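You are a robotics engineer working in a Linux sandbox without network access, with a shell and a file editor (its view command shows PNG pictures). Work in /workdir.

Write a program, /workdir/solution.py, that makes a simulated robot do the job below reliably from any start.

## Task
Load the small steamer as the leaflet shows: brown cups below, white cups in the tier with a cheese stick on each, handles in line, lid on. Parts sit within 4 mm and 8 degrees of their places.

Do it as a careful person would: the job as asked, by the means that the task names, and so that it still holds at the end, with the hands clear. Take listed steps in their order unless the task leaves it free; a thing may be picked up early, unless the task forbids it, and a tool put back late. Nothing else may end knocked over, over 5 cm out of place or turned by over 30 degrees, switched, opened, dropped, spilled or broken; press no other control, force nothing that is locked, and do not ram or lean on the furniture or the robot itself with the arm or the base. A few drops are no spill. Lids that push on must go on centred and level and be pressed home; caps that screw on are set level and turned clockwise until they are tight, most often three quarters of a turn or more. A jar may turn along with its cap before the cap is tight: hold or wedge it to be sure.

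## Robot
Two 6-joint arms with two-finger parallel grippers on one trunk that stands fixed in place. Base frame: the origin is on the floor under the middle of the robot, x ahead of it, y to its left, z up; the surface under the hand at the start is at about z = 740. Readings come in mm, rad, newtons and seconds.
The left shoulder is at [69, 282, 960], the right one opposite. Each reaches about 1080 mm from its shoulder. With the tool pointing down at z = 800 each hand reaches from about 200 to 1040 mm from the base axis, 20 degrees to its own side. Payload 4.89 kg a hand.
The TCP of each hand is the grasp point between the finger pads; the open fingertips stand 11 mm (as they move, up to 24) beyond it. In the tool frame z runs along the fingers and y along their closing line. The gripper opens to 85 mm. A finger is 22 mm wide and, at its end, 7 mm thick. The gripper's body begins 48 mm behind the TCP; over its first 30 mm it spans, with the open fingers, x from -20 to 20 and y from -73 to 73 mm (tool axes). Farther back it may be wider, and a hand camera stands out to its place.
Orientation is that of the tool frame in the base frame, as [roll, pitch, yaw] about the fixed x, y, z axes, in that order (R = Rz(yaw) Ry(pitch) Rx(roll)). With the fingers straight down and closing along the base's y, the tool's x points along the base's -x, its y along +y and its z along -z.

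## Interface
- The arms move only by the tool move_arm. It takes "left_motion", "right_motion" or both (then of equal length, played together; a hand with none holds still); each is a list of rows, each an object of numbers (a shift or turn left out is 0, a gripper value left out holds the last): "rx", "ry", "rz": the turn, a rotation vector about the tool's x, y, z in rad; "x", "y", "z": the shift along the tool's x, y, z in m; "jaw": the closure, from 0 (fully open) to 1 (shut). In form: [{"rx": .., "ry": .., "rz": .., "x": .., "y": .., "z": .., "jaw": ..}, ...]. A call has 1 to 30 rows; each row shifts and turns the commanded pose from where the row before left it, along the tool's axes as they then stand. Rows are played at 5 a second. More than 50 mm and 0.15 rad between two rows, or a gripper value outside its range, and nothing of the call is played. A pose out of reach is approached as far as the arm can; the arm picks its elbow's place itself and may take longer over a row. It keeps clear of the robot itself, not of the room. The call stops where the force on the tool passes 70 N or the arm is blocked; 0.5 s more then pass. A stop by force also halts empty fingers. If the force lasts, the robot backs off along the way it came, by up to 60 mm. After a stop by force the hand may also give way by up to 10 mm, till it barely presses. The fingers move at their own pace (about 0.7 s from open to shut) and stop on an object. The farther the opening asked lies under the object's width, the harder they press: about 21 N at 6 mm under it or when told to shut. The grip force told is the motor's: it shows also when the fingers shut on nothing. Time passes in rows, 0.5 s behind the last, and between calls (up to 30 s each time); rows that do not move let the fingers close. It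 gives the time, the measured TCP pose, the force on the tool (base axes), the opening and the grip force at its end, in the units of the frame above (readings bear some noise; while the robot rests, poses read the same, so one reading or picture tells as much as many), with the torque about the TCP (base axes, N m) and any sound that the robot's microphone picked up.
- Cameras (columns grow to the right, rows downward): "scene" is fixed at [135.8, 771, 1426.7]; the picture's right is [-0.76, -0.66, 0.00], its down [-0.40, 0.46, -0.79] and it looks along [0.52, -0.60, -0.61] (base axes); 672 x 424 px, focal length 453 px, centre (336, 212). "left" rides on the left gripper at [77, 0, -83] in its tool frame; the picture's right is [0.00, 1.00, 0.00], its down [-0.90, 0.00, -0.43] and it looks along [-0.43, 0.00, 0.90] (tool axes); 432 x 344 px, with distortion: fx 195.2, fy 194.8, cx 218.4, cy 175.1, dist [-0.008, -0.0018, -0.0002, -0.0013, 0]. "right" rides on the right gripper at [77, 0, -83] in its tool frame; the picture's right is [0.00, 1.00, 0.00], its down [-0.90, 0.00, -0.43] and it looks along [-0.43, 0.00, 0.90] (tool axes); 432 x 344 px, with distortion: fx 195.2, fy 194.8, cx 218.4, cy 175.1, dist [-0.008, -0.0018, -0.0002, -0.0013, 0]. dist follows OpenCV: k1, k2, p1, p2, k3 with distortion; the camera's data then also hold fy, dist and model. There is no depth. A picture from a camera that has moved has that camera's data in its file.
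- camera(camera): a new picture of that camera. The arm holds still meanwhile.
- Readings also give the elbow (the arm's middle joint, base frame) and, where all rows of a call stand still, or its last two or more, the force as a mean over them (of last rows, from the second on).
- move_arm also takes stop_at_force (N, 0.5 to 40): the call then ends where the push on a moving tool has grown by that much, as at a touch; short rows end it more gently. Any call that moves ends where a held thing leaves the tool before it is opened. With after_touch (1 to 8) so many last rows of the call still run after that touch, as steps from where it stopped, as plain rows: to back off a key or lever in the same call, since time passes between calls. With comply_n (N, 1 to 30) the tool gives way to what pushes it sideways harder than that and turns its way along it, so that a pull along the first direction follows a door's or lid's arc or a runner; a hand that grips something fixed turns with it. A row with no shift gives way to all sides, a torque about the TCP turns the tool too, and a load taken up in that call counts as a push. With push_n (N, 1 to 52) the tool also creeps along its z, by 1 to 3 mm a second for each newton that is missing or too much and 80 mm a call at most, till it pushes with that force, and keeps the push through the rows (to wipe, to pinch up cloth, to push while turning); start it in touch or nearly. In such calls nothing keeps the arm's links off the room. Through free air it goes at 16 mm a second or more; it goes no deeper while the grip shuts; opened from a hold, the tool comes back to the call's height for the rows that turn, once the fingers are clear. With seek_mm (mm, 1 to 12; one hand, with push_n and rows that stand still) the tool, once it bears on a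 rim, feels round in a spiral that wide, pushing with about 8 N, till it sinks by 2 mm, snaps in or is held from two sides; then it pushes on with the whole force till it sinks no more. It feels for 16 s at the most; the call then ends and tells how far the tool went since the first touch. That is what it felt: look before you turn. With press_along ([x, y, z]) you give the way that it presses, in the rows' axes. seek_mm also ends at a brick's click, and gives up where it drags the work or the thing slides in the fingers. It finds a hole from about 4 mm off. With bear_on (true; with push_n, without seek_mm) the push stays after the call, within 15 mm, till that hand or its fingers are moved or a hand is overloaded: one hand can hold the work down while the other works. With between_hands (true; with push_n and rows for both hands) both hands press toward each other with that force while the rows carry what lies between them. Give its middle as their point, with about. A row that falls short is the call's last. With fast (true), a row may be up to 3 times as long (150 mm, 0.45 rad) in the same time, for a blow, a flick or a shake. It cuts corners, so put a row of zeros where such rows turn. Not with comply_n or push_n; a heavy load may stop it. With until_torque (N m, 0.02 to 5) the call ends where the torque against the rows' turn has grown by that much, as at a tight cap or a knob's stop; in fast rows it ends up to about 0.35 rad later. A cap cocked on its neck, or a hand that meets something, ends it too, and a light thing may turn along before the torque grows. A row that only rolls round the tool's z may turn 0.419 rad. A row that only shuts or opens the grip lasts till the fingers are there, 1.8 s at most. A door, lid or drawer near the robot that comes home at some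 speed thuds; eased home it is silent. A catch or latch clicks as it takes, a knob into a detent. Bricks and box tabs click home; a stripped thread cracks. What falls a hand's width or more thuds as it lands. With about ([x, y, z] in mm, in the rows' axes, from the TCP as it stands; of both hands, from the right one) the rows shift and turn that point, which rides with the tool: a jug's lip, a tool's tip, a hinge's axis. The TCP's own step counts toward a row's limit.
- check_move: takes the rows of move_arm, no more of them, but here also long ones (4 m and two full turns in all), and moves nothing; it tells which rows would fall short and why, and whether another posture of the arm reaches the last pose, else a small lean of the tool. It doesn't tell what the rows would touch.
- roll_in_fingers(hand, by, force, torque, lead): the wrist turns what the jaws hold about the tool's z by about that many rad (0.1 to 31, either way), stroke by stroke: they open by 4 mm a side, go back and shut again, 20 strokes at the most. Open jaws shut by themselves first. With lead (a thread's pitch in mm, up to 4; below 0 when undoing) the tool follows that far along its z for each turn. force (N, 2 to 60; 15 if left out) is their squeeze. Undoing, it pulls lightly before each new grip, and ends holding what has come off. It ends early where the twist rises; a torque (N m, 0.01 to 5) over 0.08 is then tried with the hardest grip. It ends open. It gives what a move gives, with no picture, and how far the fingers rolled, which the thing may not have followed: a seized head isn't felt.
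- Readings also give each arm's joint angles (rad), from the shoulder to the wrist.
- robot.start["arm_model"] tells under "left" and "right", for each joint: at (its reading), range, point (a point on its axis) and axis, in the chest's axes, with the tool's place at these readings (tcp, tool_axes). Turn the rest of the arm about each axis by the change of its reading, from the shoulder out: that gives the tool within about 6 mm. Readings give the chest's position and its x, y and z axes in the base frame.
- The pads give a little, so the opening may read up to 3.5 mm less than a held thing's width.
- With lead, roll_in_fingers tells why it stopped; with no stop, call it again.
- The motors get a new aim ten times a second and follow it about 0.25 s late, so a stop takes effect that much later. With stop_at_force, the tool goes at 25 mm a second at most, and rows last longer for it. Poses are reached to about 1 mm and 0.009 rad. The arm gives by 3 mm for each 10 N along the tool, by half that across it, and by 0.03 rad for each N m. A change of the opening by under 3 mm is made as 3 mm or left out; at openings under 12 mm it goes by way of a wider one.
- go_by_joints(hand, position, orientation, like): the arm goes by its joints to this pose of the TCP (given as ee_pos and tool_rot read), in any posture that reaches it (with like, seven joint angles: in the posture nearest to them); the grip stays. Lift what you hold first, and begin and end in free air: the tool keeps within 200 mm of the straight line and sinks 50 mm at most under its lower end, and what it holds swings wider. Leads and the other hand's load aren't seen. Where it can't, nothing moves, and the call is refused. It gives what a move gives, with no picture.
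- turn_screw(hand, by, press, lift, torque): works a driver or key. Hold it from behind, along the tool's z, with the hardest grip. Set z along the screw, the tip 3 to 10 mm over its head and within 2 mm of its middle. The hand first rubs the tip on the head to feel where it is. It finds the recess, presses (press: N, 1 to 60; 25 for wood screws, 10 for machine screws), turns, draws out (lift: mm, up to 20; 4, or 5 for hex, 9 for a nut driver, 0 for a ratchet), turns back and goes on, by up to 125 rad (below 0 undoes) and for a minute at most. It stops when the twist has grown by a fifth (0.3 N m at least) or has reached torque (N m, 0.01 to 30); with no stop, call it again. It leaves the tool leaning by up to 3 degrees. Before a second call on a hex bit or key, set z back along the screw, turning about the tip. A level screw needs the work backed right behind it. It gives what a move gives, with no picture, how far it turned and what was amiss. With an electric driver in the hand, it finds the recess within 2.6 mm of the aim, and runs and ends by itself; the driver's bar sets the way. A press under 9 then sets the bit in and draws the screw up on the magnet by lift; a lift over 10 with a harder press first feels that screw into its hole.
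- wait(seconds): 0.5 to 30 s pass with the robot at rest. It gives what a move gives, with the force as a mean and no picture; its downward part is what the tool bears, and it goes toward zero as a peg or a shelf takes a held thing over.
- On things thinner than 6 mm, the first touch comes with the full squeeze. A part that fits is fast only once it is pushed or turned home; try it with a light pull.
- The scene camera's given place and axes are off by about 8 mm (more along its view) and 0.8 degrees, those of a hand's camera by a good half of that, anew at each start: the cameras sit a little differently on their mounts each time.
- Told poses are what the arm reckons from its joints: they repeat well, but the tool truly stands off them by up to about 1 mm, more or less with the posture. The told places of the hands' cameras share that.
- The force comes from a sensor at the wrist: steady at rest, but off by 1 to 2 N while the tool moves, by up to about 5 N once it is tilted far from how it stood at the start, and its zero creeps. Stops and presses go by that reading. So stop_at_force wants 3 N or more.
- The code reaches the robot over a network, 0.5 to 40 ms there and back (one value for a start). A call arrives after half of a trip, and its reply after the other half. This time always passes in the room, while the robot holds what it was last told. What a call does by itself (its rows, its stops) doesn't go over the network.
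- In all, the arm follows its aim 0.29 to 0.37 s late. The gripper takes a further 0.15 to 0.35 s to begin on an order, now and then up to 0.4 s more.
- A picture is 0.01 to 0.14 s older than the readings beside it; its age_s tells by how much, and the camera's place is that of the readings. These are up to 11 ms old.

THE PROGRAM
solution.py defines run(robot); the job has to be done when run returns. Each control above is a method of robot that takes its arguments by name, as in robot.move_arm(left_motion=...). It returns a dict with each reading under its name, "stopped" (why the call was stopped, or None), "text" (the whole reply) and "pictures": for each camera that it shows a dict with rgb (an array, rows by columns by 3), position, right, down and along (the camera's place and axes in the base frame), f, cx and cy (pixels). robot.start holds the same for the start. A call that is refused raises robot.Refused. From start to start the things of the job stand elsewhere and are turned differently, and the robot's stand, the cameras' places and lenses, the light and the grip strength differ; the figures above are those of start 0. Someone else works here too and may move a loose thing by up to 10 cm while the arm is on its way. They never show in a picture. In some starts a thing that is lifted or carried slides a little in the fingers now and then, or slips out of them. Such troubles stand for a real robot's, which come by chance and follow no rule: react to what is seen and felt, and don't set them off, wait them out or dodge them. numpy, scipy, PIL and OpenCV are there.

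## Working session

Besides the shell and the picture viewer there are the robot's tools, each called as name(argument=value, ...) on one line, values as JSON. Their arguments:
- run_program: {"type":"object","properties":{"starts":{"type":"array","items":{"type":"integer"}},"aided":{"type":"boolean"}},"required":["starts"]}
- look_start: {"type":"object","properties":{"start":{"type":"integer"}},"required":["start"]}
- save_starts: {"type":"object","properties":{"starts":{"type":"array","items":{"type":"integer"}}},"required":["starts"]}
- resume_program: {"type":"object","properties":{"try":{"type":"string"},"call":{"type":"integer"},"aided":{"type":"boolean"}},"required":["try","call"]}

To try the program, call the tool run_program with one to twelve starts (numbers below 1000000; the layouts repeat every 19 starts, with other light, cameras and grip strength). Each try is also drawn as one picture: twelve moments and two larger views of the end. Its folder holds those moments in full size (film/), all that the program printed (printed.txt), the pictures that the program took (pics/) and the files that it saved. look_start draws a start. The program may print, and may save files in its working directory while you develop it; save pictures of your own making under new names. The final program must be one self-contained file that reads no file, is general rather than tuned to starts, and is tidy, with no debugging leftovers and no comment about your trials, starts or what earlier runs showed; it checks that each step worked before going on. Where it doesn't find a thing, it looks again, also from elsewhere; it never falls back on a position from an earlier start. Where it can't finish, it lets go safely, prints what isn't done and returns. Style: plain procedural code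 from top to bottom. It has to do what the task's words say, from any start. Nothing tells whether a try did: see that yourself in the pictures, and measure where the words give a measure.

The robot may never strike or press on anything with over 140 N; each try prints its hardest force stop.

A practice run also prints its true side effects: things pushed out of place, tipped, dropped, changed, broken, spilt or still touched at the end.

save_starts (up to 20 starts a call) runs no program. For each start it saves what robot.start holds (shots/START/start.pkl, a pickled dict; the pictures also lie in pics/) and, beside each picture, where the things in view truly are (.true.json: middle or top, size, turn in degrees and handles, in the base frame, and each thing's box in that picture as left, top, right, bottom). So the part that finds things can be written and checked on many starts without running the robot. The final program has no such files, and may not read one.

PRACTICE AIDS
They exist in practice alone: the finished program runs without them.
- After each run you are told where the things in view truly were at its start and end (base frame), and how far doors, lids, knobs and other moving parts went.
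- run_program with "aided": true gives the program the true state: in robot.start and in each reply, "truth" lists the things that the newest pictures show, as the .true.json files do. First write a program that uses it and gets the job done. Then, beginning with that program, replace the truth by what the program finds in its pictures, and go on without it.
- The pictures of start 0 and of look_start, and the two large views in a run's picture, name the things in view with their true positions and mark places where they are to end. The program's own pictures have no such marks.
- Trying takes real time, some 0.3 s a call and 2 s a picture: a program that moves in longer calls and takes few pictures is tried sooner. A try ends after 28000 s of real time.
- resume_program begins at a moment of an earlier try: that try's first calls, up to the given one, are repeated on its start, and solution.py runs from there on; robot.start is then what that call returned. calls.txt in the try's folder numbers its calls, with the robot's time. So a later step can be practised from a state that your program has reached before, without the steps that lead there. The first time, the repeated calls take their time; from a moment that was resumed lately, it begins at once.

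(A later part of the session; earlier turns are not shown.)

```bash
cd /workdir && cat src/a_head.py src/b_cam.py
```

```text
"""Load the small steamer in the leaflet's order.

Six brown cups go into the rings of the pot, the tier goes on with its handles in line, six white cups go into
its rings, a cheese stick is laid on each of them along the circle of cups, and the lid goes on.

Lengths are in mm and angles in degrees. A thing is a dict of its kind, its origin p and its axes R. The origin
is the middle of its foot, or for the pot and the tier the middle of the perforated plate.
"""
from types import SimpleNamespace

import cv2
import numpy as np
from scipy.optimize import least_squares
from scipy.spatial.transform import Rotation

HANDS = ("left", "right")
X, Y, Z = np.eye(3)

# The robot.
ARM_REACH, ARM_FOLDED = 808.0, 195.0
ARM_OFFSET = {"left": -134.0, "right": 134.0}
WRIST_LINK, WRIST_TO_TCP = 100.0, 242.0
ROLL_LIMIT, APART = 171.0, 210.0
FULL_OPENING = 85.0

# The things.
BIG, CUPS = ("pot", "tier", "lid"), ("brown cup", "white cup")
SMALL = (*CUPS, "stick")
TABLE_Z = 740.0
BOARD_HALF, BOARD_THICKNESS = np.array([198.5, 460.0]), 12.0
LEAFLET_HEIGHT = 290.0
PLATE_HEIGHT = {"pot": 69.6, "tier": 3.6}
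RIM_OVER_PLATE = {"pot": 55.4, "tier": 62.4}
TIER_OVER_POT = 49.0
RIM_RADIUS, HANDLE_RADIUS, SEAT_RADIUS = 110.5, 142.0, 60.0
CUP_HEIGHT, CUP_RIM, CUP_MOUTH, CUP_FOOT, BATTER_HEIGHT = 30.0, 24.3, 22.1, 18.5, 25.0
CUP_LYING_TILT, LEANING_TILT, LEANING_OFFSET = 81.0, 35.0, 11.5
STICK_WIDTH, STICK_LENGTH, STICK_THICKNESS = STICK_SIZE = np.array([13.0, 24.0, 11.0])
STICK_BEVEL = 0.35
LID_RADIUS, LID_SKIRT, LID_HEIGHT = 111.0, 10.0, 109.0
LID_CIRCLES = ((LID_RADIUS, 11.5), (80.5, 51.5), (53.0, 69.5))
KNOB_RADIUS, KNOB_MIDDLE = 16.5, 101.0

# How high the hand waits over a thing, and the room between it and each open finger: ample, and least.
HOVER = {"brown cup": 80.0, "white cup": 85.0, "stick": 60.0, "tier": 45.0, "lid": 35.0}
PLAY = {"brown cup": (9, 3), "white cup": (9, 3), "stick": (7, 3), "tier": (11, 8), "lid": (14, 10)}

# How far a held thing may be shifted along and turned about the tool's axes: as it is gripped, and after a slide.
STEADY = (0.6, 0.4, 0.6, 0.7, 0.7, 0)
SLIDE = {"brown cup": (2, 0.5, 2.5, 5, 5, 0), "white cup": (2, 0.5, 2.5, 5, 5, 0), "lid": (2, 0.5, 2, 3, 4, 0)}

# The least edge strength and share of its colour that a small thing must show; and a cup on its side, where it is
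# new and where it is known to lie.
EVIDENCE = {"brown cup": (0.5, 0.15), "white cup": (0.2, 0.6), "stick": (0.62, 0.5)}
LYING_EVIDENCE = {"brown cup": (0.45, 0.6), "white cup": (0.45, 0.8)}
STILL_LYING_EVIDENCE = (0.36, 0.3)

state = SimpleNamespace()


class Trouble(Exception):
    """A step did not work out."""


# ---------------------------------------------------------------- geometry

def turn(axis, degrees):
    """Rotation matrix, or a stack of them, about a unit axis."""
    return Rotation.from_rotvec(np.multiply.outer(np.radians(degrees), axis)).as_matrix()


def circle(radius, degrees, z=0.0):
    a = np.radians(degrees)
    return np.stack(np.broadcast_arrays(radius * np.cos(a), radius * np.sin(a), z), -1)


def heading(v):
    return np.degrees(np.arctan2(v[..., 1], v[..., 0]))


def wrap(degrees, period=360.0):
    return (degrees + period / 2) % period - period / 2


def length(v):
    return np.linalg.norm(v, axis=-1)


def gap(a, b):
    """Distance as seen from above."""
    return length(np.asarray(a)[..., :2] - np.asarray(b)[..., :2])


def swing(a, b):
    """Rotation vector that takes the unit vector a to b by the shortest way."""
    axis = np.cross(a, b)
    return axis * np.arctan2(length(axis), a @ b) / max(length(axis), 1e-9)


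def placed(points, p, R):
    """Points of a body at one pose, or at a stack of poses."""
    return np.asarray(p)[..., None, :] + points @ np.swapaxes(R, -1, -2)


def thing(kind, p, R):
    return {"kind": kind, "p": np.array(p, float), "R": np.array(R, float)}


def known(*kinds):
    return [item for item in state.things if item["kind"] in kinds]


def among(item, items):
    return any(item is each for each in items)


def yaw_of(item):
    return heading(item["R"][:, 1]) - 90


def tilt_of(item):
    return np.degrees(np.arccos(np.clip(item["R"][2, 2], -1, 1)))


def pointing_down(yaw, tilt):
    """Tool axes with a level closing line; a positive tilt lowers the camera."""
    return turn(Z, yaw) @ turn(Y, -np.asarray(tilt)) @ np.diag([-1.0, 1.0, -1.0])


def board_distance(points):
    """Distance outside the board's outline as seen from above; negative within it."""
    local = (np.asarray(points) - state.board["p"]) @ state.board["R"]
    return (abs(local[..., :2]) - BOARD_HALF).max(-1)


def leaflet_distance(points):
    """Distance in front of the plane in which the leaflet leans behind the board."""
    local = (np.asarray(points) - state.board["p"]) @ state.board["R"]
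    return BOARD_HALF[0] + 30 + 0.25 * local[..., 2] - local[..., 0]


# ---------------------------------------------------------------- reach and clearance

def arm_posture(hand, p, R):
    """How far the arm is stretched, its wrist roll and where its wrist joints are, for tool poses."""
    wrist = p - WRIST_TO_TCP * R[..., 2]
    out = wrist - state.shoulder[hand]
    plane = heading(out) - np.degrees(np.arcsin(np.clip(ARM_OFFSET[hand] / length(out[..., :2]), -1, 1)))
    across = circle(1.0, plane + 90)
    link = np.cross(R[..., 2], across)
    link /= length(link)[..., None]
    inner = wrist - WRIST_LINK * link
    forearm_end = inner - ARM_OFFSET[hand] * across
    roll = np.degrees(np.arctan2((link * R[..., 1]).sum(-1), -(link * R[..., 0]).sum(-1)))
    return length(forearm_end - state.shoulder[hand]), roll, np.stack([inner, forearm_end], -2)


def other_hand(hand):
    return HANDS[1 - HANDS.index(hand)]


def parking(hand):
    return state.shoulder[hand] + [340, -ARM_OFFSET[hand] * 0.6, 110]


def reachable(hand, p, R, spare=0.0):
    """Which tool poses the arm can take, well away from the other, parked arm."""
    stretch, roll, joints = arm_posture(hand, p, R)
    wrist, other = np.concatenate([joints, placed(-WRIST_TO_TCP * Z[None], p, R)], -2), other_hand(hand)
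    away = np.minimum(gap(wrist, parking(other)), gap(wrist, state.shoulder[other]) - 80).min(-1)
    within_reach = (stretch < ARM_REACH - spare) & (stretch > ARM_FOLDED + 5 * spare)
    return within_reach & (abs(roll) < ROLL_LIMIT - spare / 2) & (away > APART + spare)


def fingertip(opening):
    """How far the fingertips stand beyond the TCP; the fingers' links carry them forward as they close."""
    return 11 + 0.92 * (np.sqrt(57.15 ** 2 - (opening / 2 - 4.9) ** 2) - 43)


def hand_balls(opening):
    """The hand as balls (x, y, z, radius) in the tool frame."""
    tip, half = fingertip(opening), opening / 2
    bend = np.arccos((half - 4.9) / 57.15) - 0.853
    knuckle = np.array([30.6 + 31.8 * np.cos(bend - 0.13), -83.4 + 31.8 * np.sin(bend - 0.13)])
    joint = np.array([half + 25, tip - 51])
    finger = [(x, half + 6, tip - 1, 1) for x in (-10, -5, 0, 5, 10)]
    for back in range(7, 38, 6):
        finger += [(x, half + out, tip - back, 1) for x, out in ((-10, 6), (-6, 13), (0, 13), (6, 13), (10, 6))]
    for a, b, x, radius in (((half + 8, tip - 45), joint, 7.5, 7.5), (joint, knuckle, 7.5, 7.5),
                            ((half + 8, tip - 45), (13, -77), 12.5, 6)):
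        finger += [(side * x, y, z, radius) for y, z in np.linspace(a, b, 5) for side in (-1, 1)]
    body = [(0, 0, -98, 38), (0, 0, -130, 40), (0, 0, -165, 42), (0, 0, -205, 50), (0, 0, -242, 60),
            (82, 0, -94, 22), (58, 0, -112, 12), (-46, 0, -103, 25)]
    return np.vstack([finger, np.array(finger) * [1, -1, 1, 1], body])


def handle_points(vessel):
    points = [(side * r, t, RIM_OVER_PLATE[vessel["kind"]] - 11)
              for side in (-1, 1) for r in (122, HANDLE_RADIUS) for t in (-26, -9, 9, 26)]
    return placed(np.array(points), vessel["p"], vessel["R"])


def outline(item):
    """A thing as upright rings (x, y, radius, half width, top, bottom); a ring of radius 0 is a solid post."""
    kind, p, R = item["kind"], item["p"], item["R"]
    x, y, z = p
    if kind in RIM_OVER_PLATE:
        top = z + RIM_OVER_PLATE[kind]
        return ([(x, y, RIM_RADIUS - 1.8, 1.8, top, 0), (x, y, 0, RIM_RADIUS, z + 3, 0)]
                + [(*h[:2], 0, 10, top - 4, top - 22) for h in handle_points(item)])
    if kind == "lid":
        steps = ((LID_RADIUS, 30), (100, 48), (82, 64), (58, 77), (30, 81), (KNOB_RADIUS, LID_HEIGHT))
        return [(x, y, 0, radius, z + top, 0) for radius, top in steps]
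    if kind == "stick":
        return [(*q[:2], 0, 8, q[2] + 6, 0) for q in placed(np.array([[0, -6, 5.5], [0, 6, 5.5]]), p, R)]
    middle = p + R[:, 2] * CUP_HEIGHT / 2
    lean = np.sin(np.radians(tilt_of(item)))
    return [(*middle[:2], 0, CUP_RIM + 4 * lean, middle[2] + CUP_HEIGHT / 2 + 12 * lean, 0)]


def obstacles(without=()):
    rings = [(0, 0, 0, 1e5, state.table, 0)]
    for item in state.things:
        if not among(item, without):
            rings += outline(item)
    return np.array(rings, float)


def balls_at(hand, p, R, balls):
    """Middles and radii of the hand's balls and of the wrist joints at a stack of tool poses."""
    centres = np.concatenate([placed(balls[:, :3], p, R), arm_posture(hand, p, R)[2]], -2)
    return centres, np.append(balls[:, 3], [62, 62])


def beside(centres, rings):
    """Distance of each point from each ring as seen from above."""
    away = np.hypot(centres[..., 0, None] - rings[:, 0], centres[..., 1, None] - rings[:, 1])
    return abs(away - rings[:, 2]) - rings[:, 3]


def clearance(hand, p, R, opening, rings, from_above=True):
    """Room from the hand to each ring, the board and the leaflet, at a stack of tool poses and on the way down."""
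    centres, radii = balls_at(hand, p, R, hand_balls(opening))
    side = np.dstack([beside(centres, rings), board_distance(centres), leaflet_distance(centres)])
    over = centres[..., 2, None] - np.append(rings[:, 4], [state.board["p"][2], state.table + LEAFLET_HEIGHT])
    if not from_above:
        over = np.maximum(over, np.append(rings[:, 5], [0, 0]) - centres[..., 2, None])
    room = np.where((side > 0) & (over > 0), np.hypot(side, over), np.maximum(side, over))
    return (room - radii[:, None]).min(-2)


# ---------------------------------------------------------------- moving

def tool_pose(hand):
    axes = Rotation.from_euler("xyz", state.reading[hand + "_tool_rot"]).as_matrix()
    return np.array(state.reading[hand + "_ee_pos"], float), axes


def opening_of(hand):
    return state.reading[hand + "_opening"]


def grip_of(hand):
    return state.reading[hand + "_grip_force"]


def move_through(hand, poses, step=45.0, opening=None, **options):
    """Move along straight lines through the poses. Returns why the robot stopped early, or None."""
    p, R = tool_pose(hand)
    rows = []
    for to_p, to_R in poses:
        twist = Rotation.from_matrix(R.T @ to_R).as_rotvec()
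        count = int(max(length(to_p - p) / step, length(twist) / 0.145)) + 1
        for _ in range(count):
            shift = R.T @ (to_p - p) / count / 1000
            rows.append(dict(zip(("x", "y", "z", "rx", "ry", "rz"), map(float, [*shift, *twist / count]))))
            R = R @ Rotation.from_rotvec(twist / count).as_matrix()
        p = to_p
    if opening is not None:
        rows[0]["jaw"] = float(np.clip(1 - opening / FULL_OPENING, 0, 1))
    for first in range(0, len(rows), 30):
        state.reading = state.robot.move_arm(**{hand + "_motion": rows[first:first + 30]}, **options)
        if state.reading["stopped"]:
            return state.reading["stopped"]
    return None


def set_opening(hand, opening):
    """Move the fingers; the order is given again if they have neither got there nor met anything."""
    row = {"jaw": float(np.clip(1 - opening / FULL_OPENING, 0, 1))}
    for _ in range(2):
        state.reading = state.robot.move_arm(**{hand + "_motion": [row]})
        if abs(opening_of(hand) - opening) < 1.8 or grip_of(hand) > 1.5:
            break


def lower(hand, p, R, enough, step=45.0):
    """Go down to a pose or a light touch; a touch above the height that is enough has to come twice to count."""
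    for _ in range(4):
        before = tool_pose(hand)[0][2]
        stopped = move_through(hand, [(p, R)], step, stop_at_force=3 if step < 5 else 4)
        height = tool_pose(hand)[0][2]
        if not stopped or height < enough or height > before - 1.5:
            return height
    return height


def route(hand, start, goal, balls, rings, axis):
    """Poses that lead from start to goal above everything, or None.

    The hand twists about the given axis, which rides with it, so that a load that is upright stays so. If the
    straight way is out of reach, the hand comes in toward its shoulder and twists there.
    """
    (p0, R0), (p1, R1) = start, goal
    lean = swing(axis, R1 @ R0.T @ axis)
    rest = Rotation.from_rotvec(lean).inv() * Rotation.from_matrix(R1 @ R0.T)
    short = np.degrees(rest.as_rotvec() @ axis)
    inward = circle(1.0, heading(state.shoulder[hand] - (p0 + p1) / 2))
    floor = state.board["p"][2] + (LID_HEIGHT + 15 if gap(p0, p1) > 60 else 0)
    for bulge, midway in ((0, 0), (50, 0), (100, 0), (100, 1), (170, 1), (250, 1), (340, 1)):
        for twist in (short, short - np.copysign(360, short)):
            steps = int(max((gap(p0, p1) + 3 * bulge) / 35, (abs(twist) + np.degrees(length(lean))) / 8)) + 2
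            s = np.linspace(0, 1, steps + 8 * midway)
            turned = np.interp(s, [0, 0.25, 0.75, 1], [0, 0.08, 0.92, 1]) if midway else s
            R = Rotation.from_rotvec(np.outer(turned, lean)).as_matrix() @ turn(axis, turned * twist) @ R0
            p = p0 + np.outer(s, p1 - p0) + np.outer(np.minimum(1.4 * np.sin(np.pi * s), 1) * bulge, inward)
            centres, radii = balls_at(hand, p, R, balls)
            near = beside(centres, rings) < radii[:, None] + 25
            tops = np.maximum(np.where(near, rings[:, 4] + 15, 0).max(-1), floor)
            needed = p[:, 2] + (tops + radii - centres[..., 2]).max(-1)
            needed = np.max([needed, np.append(needed[1:], 0), np.append(0, needed[:-1])], 0)
            p[:, 2] = np.maximum(p[:, 2], needed)
            roll = arm_posture(hand, p, R)[1]
            if reachable(hand, p, R)[1:].all() and abs(np.diff(roll)).max() < 90:
                return list(zip(p, R))
    return None


def travel(hand, p, R, opening=None, load=None):
    """Go up, across and down to a pose; load is the held thing, in the tool frame."""
    start = tool_pose(hand)
    balls = hand_balls(max(opening_of(hand), opening or 0))
    if load:
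        balls = np.vstack([balls, load_balls(load)])
    rings = obstacles()
    rings[:, 3] += rings[:, 2]
    rings[:, 2] = 0
    poses = route(hand, start, (p, R), balls, rings, start[1] @ (load["R"][:, 2] if load else Z))
    if poses is None:
        raise Trouble(f"the {hand} hand has no way to {np.round(p)}")
    step = 36.0 if load else 48.0
    stopped = poses[0][0][2] > start[0][2] + 4 and move_through(hand, poses[:1], step)
    stopped = stopped or move_through(hand, poses[1:], step, opening)
    stopped = stopped or poses[-1][0][2] > p[2] + 1 and move_through(hand, [(p, R)], step)
    if stopped or length(tool_pose(hand)[0] - p) > 8:
        raise Trouble(f"the {hand} hand did not get to {np.round(p)}: {stopped}")


def load_balls(load):
    radius = {"tier": HANDLE_RADIUS, "lid": LID_RADIUS, "stick": 10.0}.get(load["kind"], CUP_RIM)
    disc = np.vstack([circle(radius * share, np.arange(0, 360, 20)) for share in (0.5, 1)])
    return np.column_stack([placed(disc, load["p"], load["R"]), np.full(len(disc), 4.0)])


def park(hand, ahead=0):
    place = parking(hand) + ahead * X
    if length(tool_pose(hand)[0] - place) > 10:
        travel(hand, place, pointing_down(-ARM_OFFSET[hand] / 5, 0), FULL_OPENING)


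# ---------------------------------------------------------------- cameras

def told_mount(hand):
    """Place and axes of a hand's camera in the tool frame, as the robot tells them."""
    picture = state.robot.start["pictures"][hand]
    p, R = tool_pose(hand)
    axes = np.column_stack([picture["right"], picture["down"], picture["along"]])
    return R.T @ (picture["position"] - p), Rotation.from_matrix(R.T @ axes).as_matrix()


def snap(hand):
    """A picture with the tool's pose; "log" holds the logarithms of its colours."""
    picture = state.robot.camera(camera=hand)["pictures"][hand]
    p, R = tool_pose(hand)
    return {"hand": hand, "p": p, "R": R, "opening": opening_of(hand), "holes": [],
            "log": np.log(cv2.GaussianBlur(picture["rgb"].astype(np.float32), (0, 0), 0.6) + 8),
            "focal": np.array([picture["f"], picture.get("fy", picture["f"])]),
            "centre": np.array([picture["cx"], picture["cy"]]),
            "dist": np.array(picture.get("dist", np.zeros(5)), float)}


def camera_pose(shot):
    p, R = state.mount[shot["hand"]]
    return shot["p"] + shot["R"] @ p, shot["R"] @ R


def project(shot, points):
    eye, axes = camera_pose(shot)
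    q = (points - eye) @ axes
    depth = np.maximum(q[..., 2], 0.4 * length(q))
    x, y = q[..., 0] / depth, q[..., 1] / depth
    k1, k2, p1, p2, k3 = shot["dist"]
    r2 = x * x + y * y
    radial = 1 + r2 * (k1 + r2 * (k2 + r2 * k3))
    bent = [x * radial + 2 * p1 * x * y + p2 * (r2 + 2 * x * x), y * radial + p1 * (r2 + 2 * y * y) + 2 * p2 * x * y]
    return np.stack(bent, -1) * shot["focal"] + shot["centre"]


def on_level(shot, pixels, z):
    """Where the rays through pixels meet the level z."""
    eye, axes = camera_pose(shot)
    flat = (np.reshape(pixels, (-1, 1, 2)) - shot["centre"]) / shot["focal"]
    flat = cv2.undistortPoints(flat, np.eye(3), shot["dist"]).reshape(-1, 2)
    rays = np.column_stack([flat, np.ones(len(flat))]) @ axes.T
    return eye + rays * (z - eye[2]) / np.minimum(rays[:, 2:], -0.05)


def pixel_values(image, pixels, outside=None):
    """Values of an image at a table of pixels; beyond its edge the edge's values, or outside."""
    border = cv2.BORDER_REPLICATE if outside is None else cv2.BORDER_CONSTANT
    return cv2.remap(image, pixels.astype(np.float32), None, cv2.INTER_LINEAR, borderMode=border, borderValue=outside)


def sample(shot, image, points, outside=None):
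    return pixel_values(image, project(shot, points), outside)


def plane_grid(p, R, half, step):
    u = np.arange(-half, half + step / 2, step)
    return p + u[None, :, None] * R[:, 0] + u[:, None, None] * R[:, 1]


def unhidden(shot):
    """Mask of the pixels that the hand itself does not cover."""
    mask = np.ones(shot["log"].shape[:2], np.float32)
    tip, half = fingertip(shot["opening"]), shot["opening"] / 2
    boxes = [((-21, 21), (-40, 40), (-62, -48))]
    for side in (-1, 1):
        boxes.append(((-12, 12), (side * (half - 1), side * (half + 8)), (tip - 40, tip + 1)))
        boxes.append(((-21, 21), (side * (half - 1), side * (half + 33)), (-62, tip - 35)))
        boxes.append(((-21, 21), (side * 10, side * 72), (-70, tip - 55)))
    for box in boxes:
        corners = placed(np.array(np.meshgrid(*box)).reshape(3, -1).T, shot["p"], shot["R"])
        cv2.fillConvexPoly(mask, cv2.convexHull(project(shot, corners).astype(np.int32)), 0)
    return mask


def viewpoints(hand, target, distance):
    """Reachable, free tool poses from which the target shows above the fingers, and how steep each view is."""
    eye, axes = state.mount[hand]
    lean, spin = (a.ravel() for a in np.meshgrid(np.arange(-20.0, 51, 5), np.arange(-165.0, 166, 15)))
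    out = heading(target - state.shoulder[hand]) - np.degrees(ARM_OFFSET[hand] / gap(target, state.shoulder[hand]))
    R = pointing_down(out, lean) @ turn(Z, spin)
    sight = (R @ axes @ turn(X, 13.0))[..., 2]
    p = target - distance * sight - R @ eye
    good = reachable(hand, p, R, 8) & (sight[:, 2] < -0.6)
    p, R, sight = p[good], R[good], sight[good]
    good = clearance(hand, p, R, FULL_OPENING, obstacles()).min(-1) > 20
    return p[good], R[good], np.degrees(np.arccos(-sight[good, 2]))


def look_at(hand, target, distance, unlike=()):
    """Take a picture of a place from nearly straight above, or with the hand turned and tilted unlike in other shots."""
    park(other_hand(hand))
    p, R, slant = viewpoints(hand, target, distance)
    if len(p) == 0:
        raise Trouble(f"the {hand} hand cannot look at {np.round(target)}")
    cost = slant + 0.06 * abs(arm_posture(hand, p, R)[1] - arm_posture(hand, *tool_pose(hand))[1])
    if unlike:
        differences = [length((R - shot["R"])[..., 0]) + 2.5 * length((R - shot["R"])[..., 2]) for shot in unlike]
        cost = np.maximum(slant - 28, 0) / 5 - np.min(differences, 0)
    best = np.argmin(cost)
    travel(hand, p[best], R[best], FULL_OPENING)
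    return snap(hand)


# ---------------------------------------------------------------- the pot and the tier

SIX = np.arange(0.0, 360, 60)
HOLES = np.vstack([np.zeros(3), circle(20, SIX), circle(94, np.arange(0, 360, 20))]
                  + [np.vstack([seat, seat + circle(12.5, SIX)]) for seat in circle(SEAT_RADIUS, SIX)])


def spot_map(shot, grid, step):
    """How much each point of a grid looks like a hole: a round spot that is darker or redder than the metal."""
    patch = sample(shot, shot["log"], grid)
    spots = 0
    for channel in (-patch[..., 2], patch[..., 0] - patch[..., 2]):
        smooth = cv2.GaussianBlur(channel, (0, 0), 1.9 / step)
        xx, yy, xy = (cv2.Sobel(smooth, -1, *order) / step ** 2 for order in ((2, 0), (0, 2), (1, 1)))
        spots = spots + np.maximum(-(xx + yy) / 2 - np.hypot((xx - yy) / 2, xy), 0)
    return spots * sample(shot, unhidden(shot), grid, 0)


def search_plate(shot, kind, around, half):
    """Best match of the hole pattern on the level of a point, and its score; the yaw holds up to sixths of a turn."""
    step, size = 1.25, 78
    grid = plane_grid(around, np.eye(3), half + size * step, step)
    spots = cv2.GaussianBlur(np.minimum(spot_map(shot, grid, step) / 0.05, 1), (0, 0), 0.8)
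    spots -= cv2.GaussianBlur(spots, (0, 0), 5)
    best = (-np.inf, None)
    for yaw in np.arange(0, 60, 2.0):
        cells = np.round(HOLES @ turn(Z, yaw).T / step).astype(int) + size
        pattern = np.zeros((2 * size + 1, 2 * size + 1), np.float32)
        pattern[cells[:, 1], cells[:, 0]] = 1 / len(HOLES)
        _, score, _, (col, row) = cv2.minMaxLoc(cv2.matchTemplate(spots, pattern, cv2.TM_CCORR))
        if score > best[0]:
            best = (score, thing(kind, grid[row + size, col + size], turn(Z, yaw)))
    return best


def turned_like(match, plate, period):
    """A match with, of the yaws that look alike, the one nearest to the plate's."""
    return dict(match, R=turn(Z, yaw_of(plate) + wrap(yaw_of(match) - yaw_of(plate), period)))


def nearest_plate(shot, plate):
    """The best match of the hole pattern close to a plate's pose."""
    matches = [search_plate(shot, plate["kind"], plate["p"] + dz * Z, 35) for dz in range(-20, 21, 5)]
    return turned_like(max(matches, key=lambda match: match[0])[1], plate, 60)


def find_holes(shot, plate, within):
    """Numbers and pixels of the holes that show near where the plate's pose puts them."""
    step, half = 0.5, 106
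    spots = spot_map(shot, plane_grid(plate["p"], plate["R"], half, step), step)
    reach, offsets = int(within / step), np.arange(-6, 7)
    numbers, found = [], []
    for number, (col, row) in enumerate(np.round((HOLES[:, :2] + half) / step).astype(int)):
        window = spots[row - reach:row + reach + 1, col - reach:col + reach + 1]
        peak = np.array(np.unravel_index(window.argmax(), window.shape)) - reach
        if window.max() > 0.04 and abs(peak).max() < reach:
            row, col = row + peak[0], col + peak[1]
            weight = np.maximum(spots[row - 6:row + 7, col - 6:col + 7] - 0.3 * window.max(), 0)
            middle = np.array([weight.sum(0) @ offsets, weight.sum(1) @ offsets]) / weight.sum() + (col, row)
            numbers.append(number)
            found.append([*(middle * step - half), 0])
    return np.array(numbers, int), project(shot, placed(np.reshape(found, (-1, 3)), plate["p"], plate["R"]))


def shifted(item, change):
    """A thing moved by (x, y, z) and turned by a rotation vector in degrees; or a stack of such."""
    spin = Rotation.from_rotvec(change[..., 3:], degrees=True).as_matrix()
    return thing(item["kind"], item["p"] + change[..., :3], spin @ item["R"])


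def fit_plate(shot, plate, leeway):
    """The plate's pose from its holes, and the numbers of those that agree; leeway holds six spreads."""
    fitted, agreeing = plate, np.array([], int)
    for within in (5.0, 2.5):
        numbers, pixels = find_holes(shot, fitted, within)
        if len(numbers) < 6:
            return plate, numbers[:0]

        def misfit(change):
            moved = shifted(plate, change)
            return np.append(project(shot, placed(HOLES[numbers], moved["p"], moved["R"])) - pixels,
                             0.4 * change / leeway)

        fit = least_squares(misfit, np.zeros(6), loss="soft_l1", f_scale=0.4)
        fitted = shifted(plate, fit.x)
        agreeing = numbers[length(fit.fun[:-6].reshape(-1, 2)) < 0.9]
    return fitted, agreeing


def line_up_with_handles(shots, plate):
    """Of the three ways to read the hole pattern, the one that has dark handles on its x axis."""
    bars = np.array([(side * HANDLE_RADIUS, t, RIM_OVER_PLATE[plate["kind"]] - 11)
                     for side in (-1, 1) for t in np.linspace(-24, 24, 9)])
    options = turn(Z, SIX[:3]) @ plate["R"]
    darkness = 0
    for shot in shots:
        light = shot["log"].mean(-1)
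        on, inside, outside = (placed(bars * [scale, 1, 1], plate["p"], options) for scale in (1, 0.9, 1.1))
        around = np.minimum(sample(shot, light, inside), sample(shot, light, outside))
        seen = np.min([sample(shot, unhidden(shot), points, 0) for points in (on, inside, outside)], 0)
        darkness = darkness + (np.clip(around - sample(shot, light, on), -0.3, 1) * seen).mean(1)
    return thing(plate["kind"], plate["p"], options[np.argmax(darkness)])


def calibrate(hand, pot, attempt):
    """Fit the camera's true mount to views of the pot's plate from several sides; returns the pot's pose."""
    told, shots, sightings = state.mount[hand], [], []
    for number, distance in enumerate((260, 220, 250, 210, 270, 220, 250, 230, 240)):
        shot = look_at(hand, pot["p"] + circle(40, 137 * number + 60 * attempt), distance, shots)
        shots.append(shot)
        plate, agreeing = fit_plate(shot, nearest_plate(shot, pot), np.array([10, 10, 10, 2, 2, 5]))
        if len(agreeing) >= 30:
            sightings.append((shot, *find_holes(shot, plate, 2.0)))
        if len(sightings) == 6:
            break
    if len(sightings) < 4:
        raise Trouble(f"the {hand} camera does not see the pot's plate well enough")

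    def misfit(change):
        state.mount[hand] = (told[0] + change[:3], told[1] @ Rotation.from_rotvec(change[3:6], True).as_matrix())
        moved = shifted(pot, np.array([*change[6:9], 0, 0, change[9]]))
        errors = [project(shot, placed(HOLES[numbers], moved["p"], moved["R"])) - pixels
                  for shot, numbers, pixels in sightings]
        return np.vstack(errors).ravel()

    fit = least_squares(misfit, np.zeros(10), loss="soft_l1", f_scale=0.4)
    rise = state.board["p"][2] + PLATE_HEIGHT["pot"] - pot["p"][2]
    if abs(fit.x[8] - rise) < 3:
        fit = least_squares(lambda change: np.append(misfit(change), 30 * (change[8] - rise)),
                            np.r_[fit.x[:8], rise, fit.x[9]], loss="soft_l1", f_scale=0.4)
    if np.median(abs(misfit(fit.x))) > 0.5:
        state.mount[hand] = told
        raise Trouble(f"the {hand} camera's views of the pot do not agree")
    return line_up_with_handles(shots, shifted(pot, np.array([*fit.x[6:9], 0, 0, fit.x[9]])))
```

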